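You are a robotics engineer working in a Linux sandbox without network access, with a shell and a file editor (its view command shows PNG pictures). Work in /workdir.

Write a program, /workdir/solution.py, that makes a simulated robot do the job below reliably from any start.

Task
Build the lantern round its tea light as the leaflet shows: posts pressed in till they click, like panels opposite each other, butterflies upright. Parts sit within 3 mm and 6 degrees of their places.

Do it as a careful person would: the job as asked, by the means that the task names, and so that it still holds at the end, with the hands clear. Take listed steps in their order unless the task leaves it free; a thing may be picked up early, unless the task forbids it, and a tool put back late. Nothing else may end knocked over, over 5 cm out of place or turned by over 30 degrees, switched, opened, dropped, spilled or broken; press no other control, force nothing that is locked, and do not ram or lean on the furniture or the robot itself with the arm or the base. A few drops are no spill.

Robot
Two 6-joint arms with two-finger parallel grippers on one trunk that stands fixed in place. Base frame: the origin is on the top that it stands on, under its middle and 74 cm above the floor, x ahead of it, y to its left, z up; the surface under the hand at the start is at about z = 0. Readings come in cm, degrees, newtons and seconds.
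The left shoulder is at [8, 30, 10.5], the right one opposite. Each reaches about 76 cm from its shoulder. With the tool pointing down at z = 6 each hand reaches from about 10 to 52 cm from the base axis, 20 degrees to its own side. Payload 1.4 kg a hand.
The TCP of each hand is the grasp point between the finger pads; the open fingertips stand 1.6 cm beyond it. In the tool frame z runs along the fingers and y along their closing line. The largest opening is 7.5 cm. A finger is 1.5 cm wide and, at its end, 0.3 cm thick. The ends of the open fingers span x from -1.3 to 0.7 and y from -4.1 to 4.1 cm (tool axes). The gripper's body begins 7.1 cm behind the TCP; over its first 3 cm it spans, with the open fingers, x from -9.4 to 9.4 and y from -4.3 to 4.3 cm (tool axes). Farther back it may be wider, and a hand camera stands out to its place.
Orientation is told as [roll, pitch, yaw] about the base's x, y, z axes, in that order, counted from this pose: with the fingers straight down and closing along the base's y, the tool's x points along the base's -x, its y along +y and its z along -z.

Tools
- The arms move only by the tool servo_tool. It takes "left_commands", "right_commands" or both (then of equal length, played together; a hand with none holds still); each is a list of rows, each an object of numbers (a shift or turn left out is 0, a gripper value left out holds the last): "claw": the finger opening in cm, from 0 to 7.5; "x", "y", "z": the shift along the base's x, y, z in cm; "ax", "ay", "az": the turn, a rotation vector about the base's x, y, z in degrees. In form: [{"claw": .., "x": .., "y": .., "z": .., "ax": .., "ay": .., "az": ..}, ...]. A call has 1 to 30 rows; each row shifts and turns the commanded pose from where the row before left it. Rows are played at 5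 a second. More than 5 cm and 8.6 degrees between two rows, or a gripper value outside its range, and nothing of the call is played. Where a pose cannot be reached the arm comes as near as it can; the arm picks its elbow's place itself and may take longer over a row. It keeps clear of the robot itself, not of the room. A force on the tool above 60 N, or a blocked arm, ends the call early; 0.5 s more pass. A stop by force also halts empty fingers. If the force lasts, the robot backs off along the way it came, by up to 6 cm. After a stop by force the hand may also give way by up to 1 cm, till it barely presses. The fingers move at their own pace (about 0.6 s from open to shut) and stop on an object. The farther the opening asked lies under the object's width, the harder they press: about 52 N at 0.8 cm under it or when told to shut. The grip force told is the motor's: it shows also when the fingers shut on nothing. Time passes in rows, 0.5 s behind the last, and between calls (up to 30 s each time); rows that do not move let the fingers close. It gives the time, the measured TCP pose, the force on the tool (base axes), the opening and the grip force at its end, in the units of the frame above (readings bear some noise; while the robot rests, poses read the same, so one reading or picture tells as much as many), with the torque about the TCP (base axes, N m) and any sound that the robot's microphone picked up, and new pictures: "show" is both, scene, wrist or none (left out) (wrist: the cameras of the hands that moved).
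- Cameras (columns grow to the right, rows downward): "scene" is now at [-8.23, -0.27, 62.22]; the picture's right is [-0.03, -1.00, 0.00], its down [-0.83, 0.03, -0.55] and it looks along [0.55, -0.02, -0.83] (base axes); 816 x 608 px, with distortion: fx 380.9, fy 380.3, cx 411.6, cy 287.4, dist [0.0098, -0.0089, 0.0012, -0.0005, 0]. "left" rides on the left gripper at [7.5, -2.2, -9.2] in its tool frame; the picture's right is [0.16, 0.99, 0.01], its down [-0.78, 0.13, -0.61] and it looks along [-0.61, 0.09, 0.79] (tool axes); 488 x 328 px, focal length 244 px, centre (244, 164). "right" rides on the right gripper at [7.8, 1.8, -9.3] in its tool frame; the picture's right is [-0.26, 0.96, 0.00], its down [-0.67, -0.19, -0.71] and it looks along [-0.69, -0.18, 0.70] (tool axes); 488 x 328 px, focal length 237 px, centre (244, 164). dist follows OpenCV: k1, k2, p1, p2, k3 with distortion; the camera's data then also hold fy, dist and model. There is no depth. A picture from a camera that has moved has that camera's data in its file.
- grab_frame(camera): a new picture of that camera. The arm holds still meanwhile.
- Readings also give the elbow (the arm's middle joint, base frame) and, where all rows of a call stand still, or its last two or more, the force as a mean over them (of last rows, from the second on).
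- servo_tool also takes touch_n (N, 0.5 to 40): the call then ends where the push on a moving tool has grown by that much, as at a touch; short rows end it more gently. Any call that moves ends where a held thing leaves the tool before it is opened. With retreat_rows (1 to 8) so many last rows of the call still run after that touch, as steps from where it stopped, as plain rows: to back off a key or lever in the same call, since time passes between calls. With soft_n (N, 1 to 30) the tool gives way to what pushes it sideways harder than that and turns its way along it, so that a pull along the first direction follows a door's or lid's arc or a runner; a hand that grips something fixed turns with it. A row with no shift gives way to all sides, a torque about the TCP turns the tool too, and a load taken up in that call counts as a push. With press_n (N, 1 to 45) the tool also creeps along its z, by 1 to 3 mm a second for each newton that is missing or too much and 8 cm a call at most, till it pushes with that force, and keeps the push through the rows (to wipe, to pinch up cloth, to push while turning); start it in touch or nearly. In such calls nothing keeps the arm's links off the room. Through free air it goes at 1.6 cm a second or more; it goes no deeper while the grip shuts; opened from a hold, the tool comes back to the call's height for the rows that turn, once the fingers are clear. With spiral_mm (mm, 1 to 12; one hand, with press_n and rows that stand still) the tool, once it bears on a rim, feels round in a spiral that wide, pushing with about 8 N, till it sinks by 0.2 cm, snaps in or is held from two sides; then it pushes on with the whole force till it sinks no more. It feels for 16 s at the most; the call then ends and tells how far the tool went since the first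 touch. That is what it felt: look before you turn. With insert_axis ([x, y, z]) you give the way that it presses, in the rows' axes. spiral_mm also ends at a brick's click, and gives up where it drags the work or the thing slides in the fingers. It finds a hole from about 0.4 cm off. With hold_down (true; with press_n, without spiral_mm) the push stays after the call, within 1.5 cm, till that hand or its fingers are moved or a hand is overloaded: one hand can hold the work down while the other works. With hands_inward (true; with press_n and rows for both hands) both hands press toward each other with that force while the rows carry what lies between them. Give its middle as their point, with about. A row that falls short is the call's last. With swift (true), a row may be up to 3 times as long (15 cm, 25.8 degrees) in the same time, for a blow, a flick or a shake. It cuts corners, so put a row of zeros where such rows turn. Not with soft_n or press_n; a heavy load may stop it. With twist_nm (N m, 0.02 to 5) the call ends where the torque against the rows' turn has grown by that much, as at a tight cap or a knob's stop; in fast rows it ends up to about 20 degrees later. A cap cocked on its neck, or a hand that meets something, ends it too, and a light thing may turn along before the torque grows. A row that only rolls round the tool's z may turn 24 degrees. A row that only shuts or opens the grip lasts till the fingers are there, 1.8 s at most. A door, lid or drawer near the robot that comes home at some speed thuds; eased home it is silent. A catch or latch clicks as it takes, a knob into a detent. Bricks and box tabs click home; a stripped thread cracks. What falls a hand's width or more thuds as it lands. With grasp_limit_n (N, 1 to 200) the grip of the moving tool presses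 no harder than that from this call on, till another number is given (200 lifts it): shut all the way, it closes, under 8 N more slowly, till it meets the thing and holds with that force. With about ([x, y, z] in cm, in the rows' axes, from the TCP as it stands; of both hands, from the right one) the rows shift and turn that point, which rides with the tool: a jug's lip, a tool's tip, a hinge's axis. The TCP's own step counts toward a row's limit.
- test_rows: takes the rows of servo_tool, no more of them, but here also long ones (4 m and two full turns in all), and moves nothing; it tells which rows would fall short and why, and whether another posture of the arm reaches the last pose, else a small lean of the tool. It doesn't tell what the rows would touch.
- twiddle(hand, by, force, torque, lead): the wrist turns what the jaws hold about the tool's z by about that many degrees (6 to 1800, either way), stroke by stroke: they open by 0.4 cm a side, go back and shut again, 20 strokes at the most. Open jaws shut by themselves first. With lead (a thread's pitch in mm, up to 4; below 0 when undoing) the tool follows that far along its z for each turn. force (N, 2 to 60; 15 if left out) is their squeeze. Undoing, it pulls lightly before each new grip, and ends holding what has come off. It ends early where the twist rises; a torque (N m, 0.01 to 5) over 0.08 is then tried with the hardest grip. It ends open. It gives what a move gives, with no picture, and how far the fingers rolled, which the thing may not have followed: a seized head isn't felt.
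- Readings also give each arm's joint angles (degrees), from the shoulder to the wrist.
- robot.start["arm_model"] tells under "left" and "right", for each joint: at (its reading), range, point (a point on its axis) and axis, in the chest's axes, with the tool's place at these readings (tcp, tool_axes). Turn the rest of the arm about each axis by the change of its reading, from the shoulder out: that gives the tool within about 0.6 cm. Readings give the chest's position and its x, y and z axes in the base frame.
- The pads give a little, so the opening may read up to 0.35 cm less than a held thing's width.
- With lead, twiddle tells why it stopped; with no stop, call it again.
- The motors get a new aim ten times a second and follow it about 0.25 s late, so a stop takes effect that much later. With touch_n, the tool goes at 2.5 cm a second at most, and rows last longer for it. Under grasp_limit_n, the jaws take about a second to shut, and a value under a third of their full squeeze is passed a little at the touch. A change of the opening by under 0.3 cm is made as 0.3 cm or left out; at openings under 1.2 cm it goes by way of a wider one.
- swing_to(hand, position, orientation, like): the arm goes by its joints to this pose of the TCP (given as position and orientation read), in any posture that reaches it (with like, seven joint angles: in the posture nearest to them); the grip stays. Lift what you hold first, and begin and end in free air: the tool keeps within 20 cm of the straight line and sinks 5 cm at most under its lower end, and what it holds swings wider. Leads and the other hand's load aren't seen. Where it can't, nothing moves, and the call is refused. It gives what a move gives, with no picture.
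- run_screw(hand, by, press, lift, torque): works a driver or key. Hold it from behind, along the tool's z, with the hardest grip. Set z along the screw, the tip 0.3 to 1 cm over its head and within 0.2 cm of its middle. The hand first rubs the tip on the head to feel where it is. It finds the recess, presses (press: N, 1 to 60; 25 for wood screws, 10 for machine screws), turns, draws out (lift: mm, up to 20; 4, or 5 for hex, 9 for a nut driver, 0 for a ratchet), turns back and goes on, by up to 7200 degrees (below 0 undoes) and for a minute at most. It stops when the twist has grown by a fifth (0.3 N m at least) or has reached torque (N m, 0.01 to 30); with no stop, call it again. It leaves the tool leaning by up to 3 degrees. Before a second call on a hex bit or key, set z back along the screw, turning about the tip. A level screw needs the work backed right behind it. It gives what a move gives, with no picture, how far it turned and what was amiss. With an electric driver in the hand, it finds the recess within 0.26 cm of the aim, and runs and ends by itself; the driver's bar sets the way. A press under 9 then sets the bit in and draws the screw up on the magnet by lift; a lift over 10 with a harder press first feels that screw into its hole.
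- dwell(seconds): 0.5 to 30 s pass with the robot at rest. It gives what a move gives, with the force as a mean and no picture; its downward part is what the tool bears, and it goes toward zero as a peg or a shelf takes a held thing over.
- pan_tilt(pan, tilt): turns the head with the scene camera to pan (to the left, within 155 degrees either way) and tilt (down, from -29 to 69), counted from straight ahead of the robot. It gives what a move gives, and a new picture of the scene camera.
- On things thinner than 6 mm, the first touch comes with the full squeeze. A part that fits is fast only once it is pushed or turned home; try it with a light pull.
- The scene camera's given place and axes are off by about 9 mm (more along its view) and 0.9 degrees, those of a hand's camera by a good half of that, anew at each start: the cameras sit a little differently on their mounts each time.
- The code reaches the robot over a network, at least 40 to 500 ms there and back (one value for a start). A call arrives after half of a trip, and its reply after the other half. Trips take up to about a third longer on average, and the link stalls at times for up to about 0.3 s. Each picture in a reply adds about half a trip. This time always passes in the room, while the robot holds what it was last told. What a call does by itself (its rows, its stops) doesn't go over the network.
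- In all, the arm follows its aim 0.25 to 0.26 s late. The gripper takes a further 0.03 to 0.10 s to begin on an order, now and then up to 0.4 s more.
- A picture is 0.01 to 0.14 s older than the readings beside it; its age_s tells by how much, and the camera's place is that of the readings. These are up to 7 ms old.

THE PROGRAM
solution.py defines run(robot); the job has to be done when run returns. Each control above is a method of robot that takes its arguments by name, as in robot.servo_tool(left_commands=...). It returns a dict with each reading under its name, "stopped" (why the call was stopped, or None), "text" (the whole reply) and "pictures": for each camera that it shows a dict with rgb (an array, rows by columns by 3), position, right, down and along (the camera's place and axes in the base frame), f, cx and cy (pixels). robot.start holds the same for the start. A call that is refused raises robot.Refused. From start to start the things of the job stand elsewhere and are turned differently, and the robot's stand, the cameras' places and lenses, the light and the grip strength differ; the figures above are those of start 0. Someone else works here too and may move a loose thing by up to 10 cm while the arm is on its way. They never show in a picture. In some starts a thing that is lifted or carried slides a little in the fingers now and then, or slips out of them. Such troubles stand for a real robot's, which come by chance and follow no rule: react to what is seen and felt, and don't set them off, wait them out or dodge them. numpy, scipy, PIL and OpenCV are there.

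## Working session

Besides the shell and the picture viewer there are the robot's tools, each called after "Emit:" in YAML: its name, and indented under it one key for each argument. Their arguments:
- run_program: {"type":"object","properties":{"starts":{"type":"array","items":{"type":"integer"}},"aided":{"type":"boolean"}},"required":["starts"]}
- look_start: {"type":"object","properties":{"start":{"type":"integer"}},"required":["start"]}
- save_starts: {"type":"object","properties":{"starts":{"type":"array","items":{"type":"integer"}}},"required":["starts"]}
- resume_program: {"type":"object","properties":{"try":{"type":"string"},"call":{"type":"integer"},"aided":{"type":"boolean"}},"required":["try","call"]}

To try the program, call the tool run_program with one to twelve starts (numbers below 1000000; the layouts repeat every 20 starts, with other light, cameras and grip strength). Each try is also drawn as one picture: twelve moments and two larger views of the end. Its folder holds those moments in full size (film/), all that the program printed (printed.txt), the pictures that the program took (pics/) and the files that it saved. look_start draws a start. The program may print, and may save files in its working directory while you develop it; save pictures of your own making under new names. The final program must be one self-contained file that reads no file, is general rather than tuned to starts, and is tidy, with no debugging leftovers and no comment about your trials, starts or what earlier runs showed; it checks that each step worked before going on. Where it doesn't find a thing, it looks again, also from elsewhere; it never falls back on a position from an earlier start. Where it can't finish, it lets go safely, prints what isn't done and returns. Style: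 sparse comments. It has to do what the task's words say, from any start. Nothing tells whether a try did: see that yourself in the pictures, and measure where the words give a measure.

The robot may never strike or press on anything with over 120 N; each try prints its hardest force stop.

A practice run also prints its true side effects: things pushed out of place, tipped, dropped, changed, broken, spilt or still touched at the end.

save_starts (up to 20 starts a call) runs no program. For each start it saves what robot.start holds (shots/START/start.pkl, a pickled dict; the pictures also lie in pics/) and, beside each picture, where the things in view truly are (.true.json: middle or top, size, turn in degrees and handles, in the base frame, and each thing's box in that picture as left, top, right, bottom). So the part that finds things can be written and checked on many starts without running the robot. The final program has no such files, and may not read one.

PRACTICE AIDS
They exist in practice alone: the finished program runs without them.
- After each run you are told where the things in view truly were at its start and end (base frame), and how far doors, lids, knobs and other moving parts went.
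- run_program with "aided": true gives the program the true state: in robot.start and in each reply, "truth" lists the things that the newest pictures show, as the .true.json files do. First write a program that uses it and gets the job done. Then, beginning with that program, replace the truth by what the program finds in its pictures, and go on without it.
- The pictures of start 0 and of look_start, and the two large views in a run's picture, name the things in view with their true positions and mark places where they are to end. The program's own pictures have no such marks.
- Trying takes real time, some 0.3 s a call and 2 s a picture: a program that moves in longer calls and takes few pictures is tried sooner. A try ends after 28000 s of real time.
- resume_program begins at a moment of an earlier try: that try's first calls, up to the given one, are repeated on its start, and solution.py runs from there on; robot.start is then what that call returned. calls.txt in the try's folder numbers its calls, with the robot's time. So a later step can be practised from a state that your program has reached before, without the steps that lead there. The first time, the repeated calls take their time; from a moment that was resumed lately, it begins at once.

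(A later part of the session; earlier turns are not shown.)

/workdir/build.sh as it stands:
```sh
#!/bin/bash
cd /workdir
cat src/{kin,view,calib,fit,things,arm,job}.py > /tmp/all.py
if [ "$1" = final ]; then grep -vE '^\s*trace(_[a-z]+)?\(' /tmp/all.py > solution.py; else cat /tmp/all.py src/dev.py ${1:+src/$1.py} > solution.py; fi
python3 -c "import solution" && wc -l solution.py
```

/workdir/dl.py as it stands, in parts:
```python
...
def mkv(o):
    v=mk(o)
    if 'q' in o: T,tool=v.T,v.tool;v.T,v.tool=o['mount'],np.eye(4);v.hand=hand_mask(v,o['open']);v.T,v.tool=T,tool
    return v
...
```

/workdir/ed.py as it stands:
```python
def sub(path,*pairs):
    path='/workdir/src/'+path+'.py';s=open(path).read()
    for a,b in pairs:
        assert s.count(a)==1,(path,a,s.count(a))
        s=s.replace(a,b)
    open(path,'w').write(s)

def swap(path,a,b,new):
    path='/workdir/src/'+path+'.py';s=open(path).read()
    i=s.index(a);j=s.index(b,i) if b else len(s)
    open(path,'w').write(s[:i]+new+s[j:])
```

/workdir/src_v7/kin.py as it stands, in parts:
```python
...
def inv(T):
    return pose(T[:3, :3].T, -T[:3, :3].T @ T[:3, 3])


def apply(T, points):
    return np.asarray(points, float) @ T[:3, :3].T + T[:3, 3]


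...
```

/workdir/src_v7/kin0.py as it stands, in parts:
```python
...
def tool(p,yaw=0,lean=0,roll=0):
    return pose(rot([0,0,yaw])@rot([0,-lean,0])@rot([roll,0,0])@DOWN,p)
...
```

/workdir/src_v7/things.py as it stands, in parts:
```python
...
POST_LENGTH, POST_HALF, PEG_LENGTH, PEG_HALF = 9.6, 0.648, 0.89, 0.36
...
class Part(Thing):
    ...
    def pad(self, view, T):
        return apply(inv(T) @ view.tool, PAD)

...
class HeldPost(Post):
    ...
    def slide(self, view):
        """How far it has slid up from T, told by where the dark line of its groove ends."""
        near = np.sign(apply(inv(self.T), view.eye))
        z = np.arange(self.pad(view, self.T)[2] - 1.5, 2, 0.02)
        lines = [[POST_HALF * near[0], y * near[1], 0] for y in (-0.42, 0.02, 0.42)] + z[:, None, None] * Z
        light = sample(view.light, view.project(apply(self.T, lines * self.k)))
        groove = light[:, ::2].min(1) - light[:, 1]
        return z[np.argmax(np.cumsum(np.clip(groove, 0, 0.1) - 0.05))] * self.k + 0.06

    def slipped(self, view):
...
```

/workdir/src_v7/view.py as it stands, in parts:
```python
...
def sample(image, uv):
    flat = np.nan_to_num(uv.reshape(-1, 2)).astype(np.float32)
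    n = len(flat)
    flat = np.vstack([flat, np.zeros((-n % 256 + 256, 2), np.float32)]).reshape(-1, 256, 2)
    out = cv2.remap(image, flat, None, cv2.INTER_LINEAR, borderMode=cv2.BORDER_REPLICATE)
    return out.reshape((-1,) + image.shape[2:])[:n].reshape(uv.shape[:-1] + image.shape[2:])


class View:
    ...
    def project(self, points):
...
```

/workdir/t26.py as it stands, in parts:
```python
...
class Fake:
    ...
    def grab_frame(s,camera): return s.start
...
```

View /workdir/v/a.png

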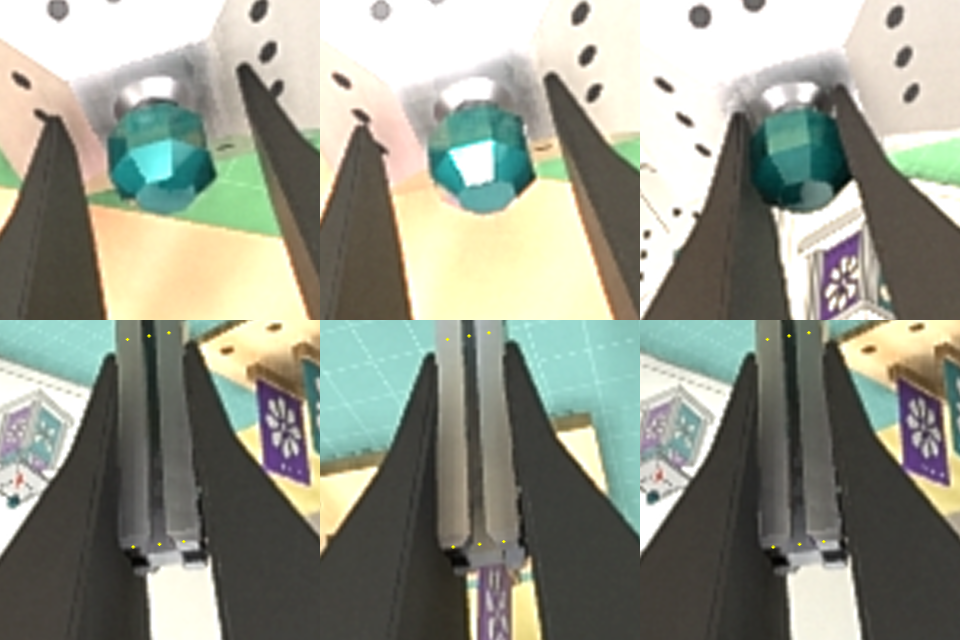

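```bash
cd /workdir; cat > solution.py <<'E'
def run(robot):
    s=robot.start;print(s['t'],s['right_opening'],s['right_gripper_force'],s['stopped'],[l for l in s['text'].split('\n') if l.startswith('heard')])
    robot.grab_frame(camera='right')
E
cat > t52.py <<'E'
from dl import *
import re
R=[]
for d in sorted(glob.glob('runs/01[78]_*')+glob.glob('runs/02[03]_*')):
    if not os.path.exists(d+'/log.pkl'): continue
    L=pickle.load(open(d+'/log.pkl','rb'));grasp=None
    for l in open(d+'/out.txt'):
        if l.startswith('view'): i=int(l.split()[1])
        if l.startswith('at '): grasp=None
        if l.startswith('slide'):
            o=L[i]
            if grasp is None: grasp=o['hold'];R.append((d[5:],i,[]))
            v=mkv(o);T=v.tool@grasp;k=[t for t in o['things'] if t[0]=='Lantern'][0][3];p=HeldPost(T,k);near=np.sign(apply(inv(T),v.eye))
            z=np.arange(p.pad(v,T)[2]-1.5,2,0.02);lines=[[POST_HALF*near[0],y*near[1],0] for y in (-0.42,0.02,0.42)]+z[:,None,None]*Z
            l=sample(v.light,v.project(apply(T,lines*k)));R[-1][2].append((z*k,l[:,::2]-l[:,1:2]))
pickle.dump(R,open('slides.pkl','wb'));print(len(R))
E
python3 t52.py; cat > t53.py <<'E'
import pickle,numpy as np
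np.set_printoptions(linewidth=200,suppress=True,precision=2)
R=pickle.load(open('slides.pkl','rb'))
F={'old':lambda g:np.clip(g.min(1),0,0.1)-0.05,'sum':lambda g:np.clip(g,-0.1,0.1).sum(1)-0.08,'sum2':lambda g:np.clip(np.clip(g,-0.2,0.12).sum(1)-0.1,-0.1,0.1),'sum3':lambda g:np.clip(np.minimum(g,0.15).sum(1),0,0.2)-0.1}
for n,f in F.items():
    S=[np.array([z[np.argmax(np.cumsum(f(g)))]+0.06 for z,g in r[2]]) for r in R];a=np.concatenate(S)
    print(n,np.percentile(a[a>-0.6],[0,1,5,50,95,99,100]))
    for r,s in zip(R,S):
        if (np.abs(s)>0.2).any(): print('   ',r[0],r[1],s[:9])
E
python3 t53.py
```

```text
167
old [-0.46 -0.16 -0.08  0.07  0.21  0.37  1.7 ]
    017_start0 56 [-0.89 -0.93 -0.95 -0.95 -0.93]
    017_start1 32 [0.21 0.11 0.09 0.11]
    017_start2 41 [0.27 0.29 0.29 0.29 0.29]
    017_start8 59 [-1.3  -1.48 -1.48 -1.48 -1.48 -1.5  -1.48 -1.48 -1.48]
    018_start27 29 [0.11 0.12 0.11 0.12 0.12 0.36]
    018_start27 39 [-0.26  0.09  0.03  0.07  0.09  0.09]
    018_start27 49 [-0.    0.39  0.02  0.39 -0.    0.02  0.02  0.37 -0.  ]
    018_start31 30 [0.21 0.19 0.17 0.17]
    018_start35 22 [0.21 0.19 0.21 0.21]
    018_start35 39 [ 0.1  -0.02  1.7   0.1  -0.06 -0.02 -0.  ]
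    018_start39 26 [-0.82 -0.8  -0.8  -0.8 ]
    020_start60 42 [-0.69 -0.73 -0.71 -0.73]
    020_start62 34 [-2.2  -2.32 -2.36 -2.36 -2.38]
    020_start64 25 [ 0.17 -0.23 -0.11 -0.09]
    020_start64 33 [0.23 0.23 0.23 0.21 0.21 0.19]
    020_start64 51 [0.21 0.17 0.15 0.17 0.11]
    020_start67 24 [0.2  0.23 0.23 0.22 0.22 0.22 0.22 0.22 0.22]
    020_start67 38 [0.13 0.36 0.34 0.48 0.36 0.48 0.46 0.5  0.5 ]
    020_start67 51 [-0.12  0.05  0.09 -0.14  0.07  0.09  0.07 -0.12  0.11]
    020_start68 24 [ 0.01 -0.01 -0.03 -0.03 -0.03 -0.03 -0.01  0.35]
    020_start68 37 [0.19 0.23 0.23 0.21]
    020_start69 53 [ 0.05  0.05 -0.08  0.36]
    020_start70 33 [ 0.14  0.15  0.12 -4.31  0.14  0.14]
    023_start74 30 [0.2  0.14 0.14 0.16 0.14 0.12 0.12 0.12]
    023_start74 42 [0.27 0.23 0.23 0.23 0.19]
    023_start76 31 [-0.21 -0.03 -0.07 -0.01 -0.07  0.03 -0.11  0.01]
    023_start76 48 [0.21 0.21 0.19 0.21]
    023_start77 42 [0.16 1.42 0.06 0.06 0.08 0.06 0.04 0.04 0.04]
    023_start82 56 [-1.55 -1.57 -1.57 -1.55]
    023_start85 54 [-0.42 -0.03 -0.44 -0.11 -0.44 -0.07 -0.42 -0.01 -0.42]
sum [-0.13 -0.09 -0.04  0.09  0.22  0.42  1.72]
    017_start0 56 [-0.85 -0.93 -0.93 -0.95 -0.93]
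    017_start1 32 [0.21 0.13 0.13 0.13]
    017_start1 41 [0.2  0.16 0.14 0.14]
    017_start2 41 [0.27 0.29 0.29 0.29 0.29]
    017_start8 59 [-1.26 -1.46 -1.46 -1.48 -1.46 -1.48 -1.46 -1.46 -1.46]
    018_start27 29 [0.11 0.12 0.42 0.4  0.42 0.38]
    018_start27 49 [0.02 0.39 0.02 0.39 0.02 0.37 0.37 0.37 0.02]
    018_start31 30 [0.21 0.19 0.19 0.19]
    018_start35 22 [0.21 0.19 0.21 0.23]
    018_start35 30 [0.24 0.12 0.1  0.1 ]
    018_start35 39 [ 0.12  0.02  1.72  0.1  -0.02  0.02  0.04]
    018_start39 26 [-0.8  -0.78 -0.78 -0.78]
    020_start60 42 [-0.69 -0.71 -0.71 -0.71]
    020_start62 34 [-2.2  -2.26 -2.3  -2.32 -2.34]
    020_start64 33 [0.23 0.23 0.23 0.23 0.21 0.21]
    020_start64 51 [0.21 0.19 0.17 0.19 0.13]
    020_start67 24 [0.2  0.23 0.23 0.22 0.22 0.22 0.22 0.22 0.22]
    020_start67 38 [0.17 0.36 0.36 0.5  0.38 0.48 0.48 0.52 0.52]
    020_start67 51 [ 0.05  0.07  0.11 -0.1   0.11  0.11  0.11  0.11  0.11]
    020_start68 24 [ 0.01 -0.01 -0.01 -0.03 -0.01  0.33 -0.01  0.35]
    020_start68 37 [0.21 0.25 0.23 0.23]
    020_start69 53 [0.07 0.07 0.05 0.74]
    020_start70 33 [ 0.17  0.17  0.15 -4.31  0.17  0.15]
    020_start71 21 [0.2  0.16 0.14 0.16 0.06]
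    023_start74 30 [0.22 0.16 0.16 0.16 0.16 0.14 0.14 0.16]
    023_start74 42 [0.27 0.25 0.23 0.23 0.23]
    023_start76 48 [0.23 0.23 0.21 0.21]
    023_start77 42 [0.16 1.5  0.1  0.08 0.1  0.08 0.06 0.06 0.06]
    023_start81 21 [0.22 0.14 0.14 0.1  0.1 ]
    023_start82 56 [-1.55 -1.55 -1.55 -1.55]
sum2 [-0.15 -0.09 -0.04  0.09  0.23  0.43  1.72]
    017_start0 56 [-0.85 -0.93 -0.93 -0.95 -0.93]
    017_start1 32 [0.21 0.13 0.13 0.13]
    017_start1 41 [0.2  0.16 0.14 0.14]
    017_start2 41 [0.27 0.29 0.29 0.29 0.29]
    017_start8 59 [-1.26 -1.46 -1.46 -1.48 -1.46 -1.48 -1.46 -1.46 -1.46]
    018_start27 29 [0.11 0.12 0.42 0.4  0.42 0.38]
    018_start27 49 [0.02 0.39 0.02 0.39 0.02 0.37 0.37 0.37 0.02]
    018_start31 30 [0.21 0.19 0.19 0.19]
    018_start35 22 [0.21 0.19 0.21 0.23]
    018_start35 30 [0.24 0.12 0.1  0.1 ]
    018_start35 39 [0.12 1.29 1.72 0.1  1.25 0.02 0.02]
    018_start39 26 [-0.8  -0.78 -0.78 -0.78]
    020_start60 42 [-0.69 -0.71 -0.71 -0.71]
    020_start62 34 [-2.2  -2.26 -2.3  -2.32 -2.34]
    020_start64 33 [0.23 0.23 0.23 0.23 0.21 0.21]
    020_start64 51 [0.21 0.19 0.17 0.19 0.13]
    020_start67 24 [0.2  0.23 0.23 0.22 0.22 0.22 0.22 0.22 0.22]
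    020_start67 38 [0.17 0.36 0.36 0.5  0.38 0.48 0.48 0.52 0.52]
    020_start67 51 [ 0.05  0.07  0.11 -0.1   0.11  0.11  0.11  0.11  0.11]
    020_start68 24 [ 0.01 -0.01 -0.01 -0.03 -0.01  0.33 -0.01  0.35]
    020_start68 37 [0.21 0.25 0.23 0.23]
    020_start69 53 [0.07 0.07 0.05 0.74]
    020_start70 33 [ 0.17  0.17  0.15 -4.31  0.17  0.15]
    020_start71 21 [0.2  0.16 0.14 0.16 0.06]
    023_start74 30 [0.22 0.16 0.16 0.16 0.16 0.14 0.14 0.16]
    023_start74 42 [0.27 0.25 0.23 0.23 0.23]
    023_start76 48 [0.23 0.23 0.21 0.21]
    023_start77 42 [0.16 1.5  0.1  0.08 0.1  0.08 0.06 0.06 0.06]
    023_start81 21 [0.22 0.14 0.14 0.1  0.1 ]
    023_start82 56 [-1.55 -1.55 -1.55 -1.55]
sum3 [-0.15 -0.08 -0.04  0.1   0.23  0.5   2.02]
    017_start0 56 [-0.85 -0.91 -0.93 -0.93 -0.93]
    017_start1 32 [0.23 0.15 0.13 0.13]
    017_start1 41 [0.2  0.16 0.14 0.14]
    017_start2 41 [0.29 0.29 0.29 0.29 0.29]
    017_start8 59 [-1.24 -1.46 -1.46 -1.46 -1.46 -1.46 -1.46 -1.46 -1.46]
    018_start27 29 [0.11 0.12 0.44 0.4  0.42 0.4 ]
    018_start27 49 [0.02 0.39 0.02 0.39 0.02 0.39 0.37 0.39 0.02]
    018_start31 30 [0.23 0.19 0.19 0.19]
    018_start35 22 [0.21 0.21 0.21 0.23]
    018_start35 30 [0.26 0.12 0.1  0.12]
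    018_start35 39 [0.12 1.29 1.74 0.1  1.25 1.78 0.02]
    018_start39 26 [-0.78 -0.78 -0.78 -0.78]
    020_start60 42 [-0.69 -0.71 -0.71 -0.71]
    020_start62 34 [-2.2  -2.24 -2.26 -2.26 -2.32]
    020_start62 55 [0.16 0.22 0.14 0.14 0.16 0.16 0.16 0.14 0.14]
    020_start64 33 [0.23 0.23 0.23 0.23 0.21 0.21]
    020_start64 51 [0.23 0.19 0.17 0.19 0.13]
    020_start67 24 [0.2  0.23 0.23 0.22 0.22 0.22 0.22 0.22 0.22]
    020_start67 38 [0.17 0.38 0.36 0.5  0.38 0.5  0.48 0.52 0.52]
    020_start67 51 [ 0.05  0.09  0.11 -0.09  0.11  0.11  0.11  0.11  0.13]
    020_start68 24 [ 0.01 -0.01 -0.01 -0.01 -0.01  0.33 -0.01  0.37]
    020_start68 37 [0.21 0.25 0.23 0.23]
    020_start69 53 [0.07 0.07 0.05 0.74]
    020_start70 33 [ 0.19  0.19  0.15 -4.31  0.17  0.15]
    020_start71 21 [0.2  0.16 0.16 0.16 0.1 ]
    023_start74 30 [0.22 0.16 0.16 0.18 0.16 0.16 0.16 0.16]
    023_start74 42 [0.27 0.25 0.23 0.23 0.23]
    023_start76 48 [0.23 0.23 0.21 0.21]
    023_start77 42 [0.16 1.5  0.1  0.08 0.12 0.08 2.02 0.06 0.06]
    023_start81 21 [0.22 0.14 0.14 0.12 0.12]
    023_start82 56 [-1.55 -1.55 -1.55 -1.55]
```

Emit:
resume_program:
  try: "023_start81"
  call: 427

```text
start 81: the program ran to its end; ended at 835 s after 1 calls; force stops 0; side effects: the hand isn't clear of ln roof; picture: runs/024_start81/film.png
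truly, at the start (base frame, cm): square lantern base middle [20.6, -10.6, 0.5], turned -15.0 degrees; teal butterfly panel middle [11.7, 13.4, 4.7], turned -78.0 degrees; purple flower panel middle [15.4, 14.2, 4.7], turned -78.0 degrees; teal butterfly panel middle [19.4, 15.0, 4.7], turned -78.0 degrees; purple flower panel middle [23.3, 15.8, 4.7], turned -78.0 degrees; white wax tea light middle [22.8, -21.6, 1.3], turned 20.0 degrees; lantern roof middle [33.3, -29.6, 3.2], turned -41.0 degrees; grooved post middle [12.9, 6.6, 4.7], turned -64.0 degrees; grooved post middle [16.8, 7.4, 4.7], turned 140.0 degrees; grooved post middle [20.8, 8.3, 4.7], turned -144.0 degrees; grooved post middle [24.7, 9.1, 4.7], turned 130.0 degrees; roof board middle [27.5, -26.1, 0.1], turned -85.0 degrees; lantern leaflet middle [47.2, -4.5, 11.9], turned -72.0 degrees; panel rack middle [17.9, 12.3, 0.7], turned -78.0 degrees; pink napkin middle [37.7, -57.1, 1.1], its own corners [[34.7, -61.0, -0.4], [28.2, -56.2, -0.4], [31.6, -47.2, -0.4], [50.4, -63.1, -0.4]], 32% lying open
truly, at the end (base frame, cm): square lantern base middle [20.7, -10.6, 0.5], turned -14.0 degrees; teal butterfly panel middle [24.2, -11.5, 5.1], turned -104.0 degrees; purple flower panel middle [19.8, -14.1, 5.1], turned 166.0 degrees; teal butterfly panel middle [17.1, -9.8, 5.1], turned -104.0 degrees; purple flower panel middle [21.5, -7.1, 5.1], turned -14.0 degrees; white wax tea light middle [20.7, -10.6, 1.7], turned 44.0 degrees; lantern roof middle [35.8, -30.9, 2.8], turned -47.0 degrees; grooved post middle [18.0, -6.2, 4.8], turned -103.0 degrees; grooved post middle [16.3, -13.2, 4.8], turned 76.0 degrees; grooved post middle [25.1, -7.9, 4.8], turned -104.0 degrees; grooved post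 middle [23.3, -15.0, 4.8], turned 166.0 degrees; roof board middle [27.5, -26.1, 0.1], turned -85.0 degrees; pink napkin middle [37.7, -57.1, 1.1], its own corners [[34.7, -61.0, -0.4], [28.2, -56.2, -0.4], [31.6, -47.2, -0.4], [50.4, -63.1, -0.4]], 32% lying open; lantern leaflet middle [47.2, -4.5, 11.9], turned -72.0 degrees; panel rack middle [17.9, 12.3, 0.7], turned -78.0 degrees
835.0 3.8 0.0 None []
```

Emit:
resume_program:
  try: "023_start81"
  call: 425

```text
start 81: the program ran to its end; ended at 832 s after 1 calls; force stops 0; side effects: the hand isn't clear of ln roof; picture: runs/025_start81/film.png
truly, at the start (base frame, cm): square lantern base middle [20.6, -10.6, 0.5], turned -15.0 degrees; teal butterfly panel middle [11.7, 13.4, 4.7], turned -78.0 degrees; purple flower panel middle [15.4, 14.2, 4.7], turned -78.0 degrees; teal butterfly panel middle [19.4, 15.0, 4.7], turned -78.0 degrees; purple flower panel middle [23.3, 15.8, 4.7], turned -78.0 degrees; white wax tea light middle [22.8, -21.6, 1.3], turned 20.0 degrees; lantern roof middle [33.3, -29.6, 3.2], turned -41.0 degrees; grooved post middle [12.9, 6.6, 4.7], turned -64.0 degrees; grooved post middle [16.8, 7.4, 4.7], turned 140.0 degrees; grooved post middle [20.8, 8.3, 4.7], turned -144.0 degrees; grooved post middle [24.7, 9.1, 4.7], turned 130.0 degrees; roof board middle [27.5, -26.1, 0.1], turned -85.0 degrees; lantern leaflet middle [47.2, -4.5, 11.9], turned -72.0 degrees; panel rack middle [17.9, 12.3, 0.7], turned -78.0 degrees; pink napkin middle [37.7, -57.1, 1.1], its own corners [[34.7, -61.0, -0.4], [28.2, -56.2, -0.4], [31.6, -47.2, -0.4], [50.4, -63.1, -0.4]], 32% lying open
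truly, at the end (base frame, cm): square lantern base middle [20.7, -10.6, 0.5], turned -14.0 degrees; teal butterfly panel middle [24.2, -11.5, 5.1], turned -104.0 degrees; purple flower panel middle [19.8, -14.1, 5.1], turned 166.0 degrees; teal butterfly panel middle [17.1, -9.8, 5.1], turned -104.0 degrees; purple flower panel middle [21.5, -7.1, 5.1], turned -14.0 degrees; white wax tea light middle [20.7, -10.6, 1.7], turned 44.0 degrees; lantern roof middle [35.8, -30.9, 2.8], turned -47.0 degrees; grooved post middle [18.0, -6.2, 4.8], turned -103.0 degrees; grooved post middle [16.3, -13.2, 4.8], turned 76.0 degrees; grooved post middle [25.1, -7.9, 4.8], turned -104.0 degrees; grooved post middle [23.3, -15.0, 4.8], turned 166.0 degrees; roof board middle [27.5, -26.1, 0.1], turned -85.0 degrees; pink napkin middle [37.7, -57.1, 1.1], its own corners [[34.7, -61.0, -0.4], [28.2, -56.2, -0.4], [31.6, -47.2, -0.4], [50.4, -63.1, -0.4]], 32% lying open; lantern leaflet middle [47.2, -4.5, 11.9], turned -72.0 degrees; panel rack middle [17.9, 12.3, 0.7], turned -78.0 degrees
831.0 0.0 38.5 None []
```

```bash
cd /workdir; sed -n 419,426p runs/023_start81/calls.txt; ls runs/025_start81/pics; python3 -c "
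import cv2,glob,numpy as np
cv2.imwrite('v/a.png',np.hstack([cv2.imread(sorted(glob.glob(f'runs/{r}_start81/pics/*right.png'))[-1]) for r in ('025','024')]))"
```

```text
419 819.8 s servo_tool
420 823.0 s servo_tool
421 824.0 s servo_tool
422 825.7 s servo_tool
423 827.2 s servo_tool
424 828.8 s servo_tool
425 831.0 s servo_tool
426 832.4 s servo_tool
480_right.json
480_right.png
```

View /workdir/v/a.png

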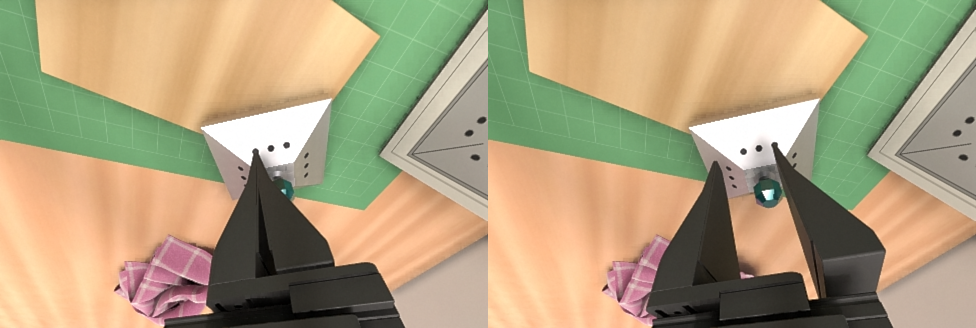

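```bash
cd /workdir; cat > solution.py <<'E'
def run(robot):
    robot.grab_frame(camera='right')
    for f in (15,25,200):
        s=robot.servo_tool(right_commands=[{'claw':0}]*7,grasp_limit_n=f,show='wrist');print(s['right_opening'],s['right_gripper_force'])
E
```

```text
(no output)
```

Emit:
resume_program:
  try: "023_start81"
  call: 424

```text
start 81: the program ran to its end; ended at 838 s after 4 calls; force stops 0; side effects: the hand isn't clear of ln roof; picture: runs/026_start81/film.png
truly, at the start (base frame, cm): square lantern base middle [20.6, -10.6, 0.5], turned -15.0 degrees; teal butterfly panel middle [11.7, 13.4, 4.7], turned -78.0 degrees; purple flower panel middle [15.4, 14.2, 4.7], turned -78.0 degrees; teal butterfly panel middle [19.4, 15.0, 4.7], turned -78.0 degrees; purple flower panel middle [23.3, 15.8, 4.7], turned -78.0 degrees; white wax tea light middle [22.8, -21.6, 1.3], turned 20.0 degrees; lantern roof middle [33.3, -29.6, 3.2], turned -41.0 degrees; grooved post middle [12.9, 6.6, 4.7], turned -64.0 degrees; grooved post middle [16.8, 7.4, 4.7], turned 140.0 degrees; grooved post middle [20.8, 8.3, 4.7], turned -144.0 degrees; grooved post middle [24.7, 9.1, 4.7], turned 130.0 degrees; roof board middle [27.5, -26.1, 0.1], turned -85.0 degrees; lantern leaflet middle [47.2, -4.5, 11.9], turned -72.0 degrees; panel rack middle [17.9, 12.3, 0.7], turned -78.0 degrees; pink napkin middle [37.7, -57.1, 1.1], its own corners [[34.7, -61.0, -0.4], [28.2, -56.2, -0.4], [31.6, -47.2, -0.4], [50.4, -63.1, -0.4]], 32% lying open
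truly, at the end (base frame, cm): square lantern base middle [20.7, -10.6, 0.5], turned -14.0 degrees; teal butterfly panel middle [24.2, -11.5, 5.1], turned -104.0 degrees; purple flower panel middle [19.8, -14.1, 5.1], turned 166.0 degrees; teal butterfly panel middle [17.1, -9.8, 5.1], turned -104.0 degrees; purple flower panel middle [21.5, -7.1, 5.1], turned -14.0 degrees; white wax tea light middle [20.7, -10.6, 1.7], turned 44.0 degrees; lantern roof middle [35.7, -30.7, 2.8], turned -47.0 degrees; grooved post middle [18.0, -6.2, 4.8], turned -103.0 degrees; grooved post middle [16.3, -13.2, 4.8], turned 76.0 degrees; grooved post middle [25.1, -7.9, 4.8], turned -104.0 degrees; grooved post middle [23.3, -15.0, 4.8], turned 166.0 degrees; roof board middle [27.5, -26.1, 0.1], turned -85.0 degrees; pink napkin middle [37.7, -57.1, 1.1], its own corners [[34.7, -61.0, -0.4], [28.2, -56.2, -0.4], [31.6, -47.2, -0.4], [50.4, -63.1, -0.4]], 32% lying open; lantern leaflet middle [47.2, -4.5, 11.9], turned -72.0 degrees; panel rack middle [17.9, 12.3, 0.7], turned -78.0 degrees
0.0 9.7
0.0 9.6
0.0 9.6
```

```bash
cd /workdir; python3 -c "
import cv2,glob,numpy as np
cv2.imwrite('v/a.png',np.hstack([cv2.resize(cv2.convertScaleAbs(cv2.imread(f)[90:230,200:310],alpha=1.4),None,fx=3,fy=3,interpolation=cv2.INTER_CUBIC) for f in sorted(glob.glob('runs/026_start81/pics/*right.png'))]))"
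```

```text
(no output)
```

View /workdir/v/a.png

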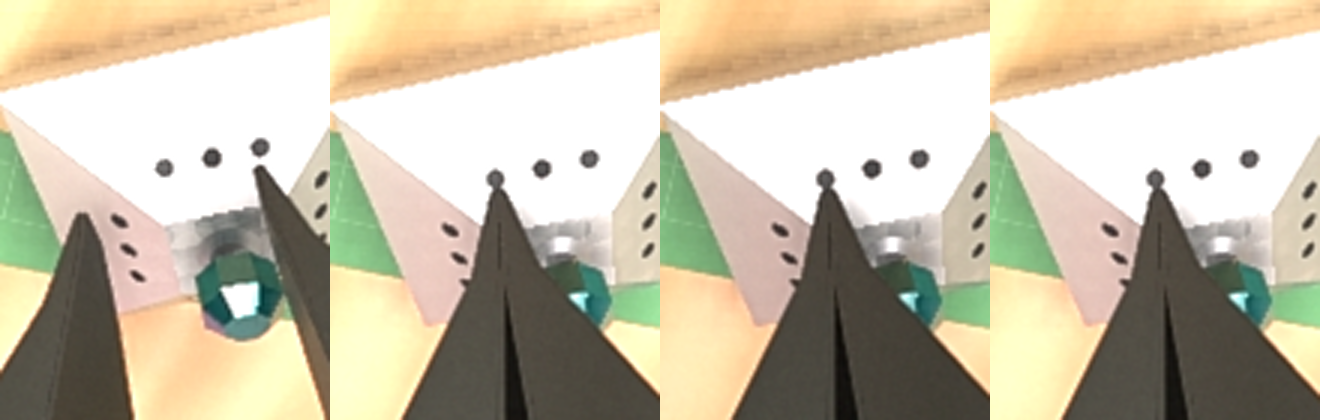

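```bash
cd /workdir; cat > e2.py <<'E'
from ed import *
sub('things',('''        groove = light[:, ::2].min(1) - light[:, 1]
        return z[np.argmax(np.cumsum(np.clip(groove, 0, 0.1) - 0.05))] * self.k + 0.06
''','''        groove = np.clip(light[:, ::2] - light[:, 1:2], -0.1, 0.1).mean(1)
        return z[np.argmax(np.cumsum(groove - 0.04))] * self.k + 0.04
'''))
E
python3 e2.py; cat > lint.py <<'E'
import ast,collections
src=open('solution.py').read();t=ast.parse(src)
for i,l in enumerate(src.split('\n'),1):
    if len(l)>120: print('long',i,len(l),l.strip()[:70])
loads=collections.Counter();stores={}
for n in ast.walk(t):
    if isinstance(n,ast.Name): (loads.update([n.id]) if isinstance(n.ctx,ast.Load) else stores.setdefault(n.id,n.lineno))
    if isinstance(n,ast.Attribute): (loads.update([n.attr]) if isinstance(n.ctx,ast.Load) else stores.setdefault(n.attr,n.lineno))
    if isinstance(n,(ast.FunctionDef,ast.ClassDef)): stores.setdefault(n.name,n.lineno)
    if isinstance(n,ast.Constant) and isinstance(n.value,str): loads.update([n.value])
print('never read',[(k,v) for k,v in stores.items() if not loads[k]])
for f in ast.walk(t):
    if isinstance(f,ast.FunctionDef):
        ld={n.id for n in ast.walk(f) if isinstance(n,ast.Name) and isinstance(n.ctx,ast.Load)}
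        st={n.id for n in ast.walk(f) if isinstance(n,ast.Name) and isinstance(n.ctx,ast.Store)}|{a.arg for a in f.args.args}
        u=st-ld-{'_','self','eye','view'}
        if u: print('unused in',f.name,u)
calls=collections.defaultdict(list)
for n in ast.walk(t):
    if isinstance(n,ast.Call): calls[getattr(n.func,'attr',getattr(n.func,'id',0))].append(n)
for c in [t]+[c for c in t.body if isinstance(c,ast.ClassDef)]:
  for f in c.body:
    if isinstance(f,ast.FunctionDef) and f.args.defaults:
        args=[a.arg for a in f.args.args if a.arg!='self'];cs=calls[c.name if f.name=='__init__' else f.name]
        for i,a in list(enumerate(args))[-len(f.args.defaults):]:
            if not any(len(c.args)>i or any(k.arg==a for k in c.keywords) for c in cs): print('default never passed',f.name,a)
E
./build.sh final; python3 lint.py; grep -n "view.mat\|\.good\|\*\*options\|self.contrast" solution.py | cut -c1-110
```

```text
2100 solution.py
long 267 121 keep = (d[:, 2] < -0.35) & (n.min(1) < 0.25 * n.max(1)) & (self.rays @
long 352 122 blade = np.array([[0.55, 0, 1.6], [0.55, 0.3, 1.6], [-0.5, 0, 1.6], [0
long 748 122 return super().marks(eye) + [(name, np.array(pairs)) for name, pairs i
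long 851 122 TOP = quartered([[[0.64, 0.27, 0], [0.64, 0.64, 0], [0.3, 0.3, 0]], [[
long 1016 124 return [(abs(lean - 10) / 10, pinch(-Z * KNOB * self.k, lean, (-0.25, 
long 1626 121 return min(((self.strain(arm, [part.T @ turn @ grip, part.T @ turn @ p
long 1641 121 best = min(best, (effort + cost + self.facing(arm, part, grip, seat)[0
long 1658 123 """Sets the open fingers round the part, once the hand's camera has se
long 1827 124 ways.append((cost + 3 * arm.hampered(T, tip) + lean / 15 + abs(turn) /
long 1861 122 for x, y, z, yaw, slope in product((18, 26, 34), range(-20, 21, 8), (9
never read [('run', 2086), ('_', 685)]
unused in scan {'score'}
unused in spot {'score'}
default never passed tool_pose roll
default never passed __init__ contrast
default never passed __init__ prior
default never passed __init__ k
228:        view.mat = np.zeros((view.h, view.w), bool)
236:        view.mat_tint = commonest(tint[v, u][green])
237:        view.mat = norm(tint - view.mat_tint) < 0.09 + 0.1 * view.mat_tint[0]
245:        ridge = grow(view.mat, -2) & (curve > 0.003) & (curve < 0.09) & (np.abs(step) < 0.55)
515:        self.boxes, self.contrast = boxes, contrast
543:        return s / (np.abs(s) + 2 * self.contrast)
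551:        peaks = (here >= before) & (here > after) & (here > self.contrast)
556:        self.weight = peaks[at] * np.abs(here[at]) / (np.abs(here[at]) + self.contrast)
593:            s.good = part
1185:    def play(self, aims, way=(), **options):
1197:            reply = self.robot.servo_tool(**{self.hand + "_commands": rows[k:k + 30]}, **options)
1209:    def follow(self, way, **options):
1215:        if not self.play([*aims, aims[-1]], way, **options):
1304:    def line(self, T, step=0.6, **options):
1309:        return self.follow([self.reach(nudge(start, g * k / n)) + drift for k in range(1, n + 1)], **opti
```

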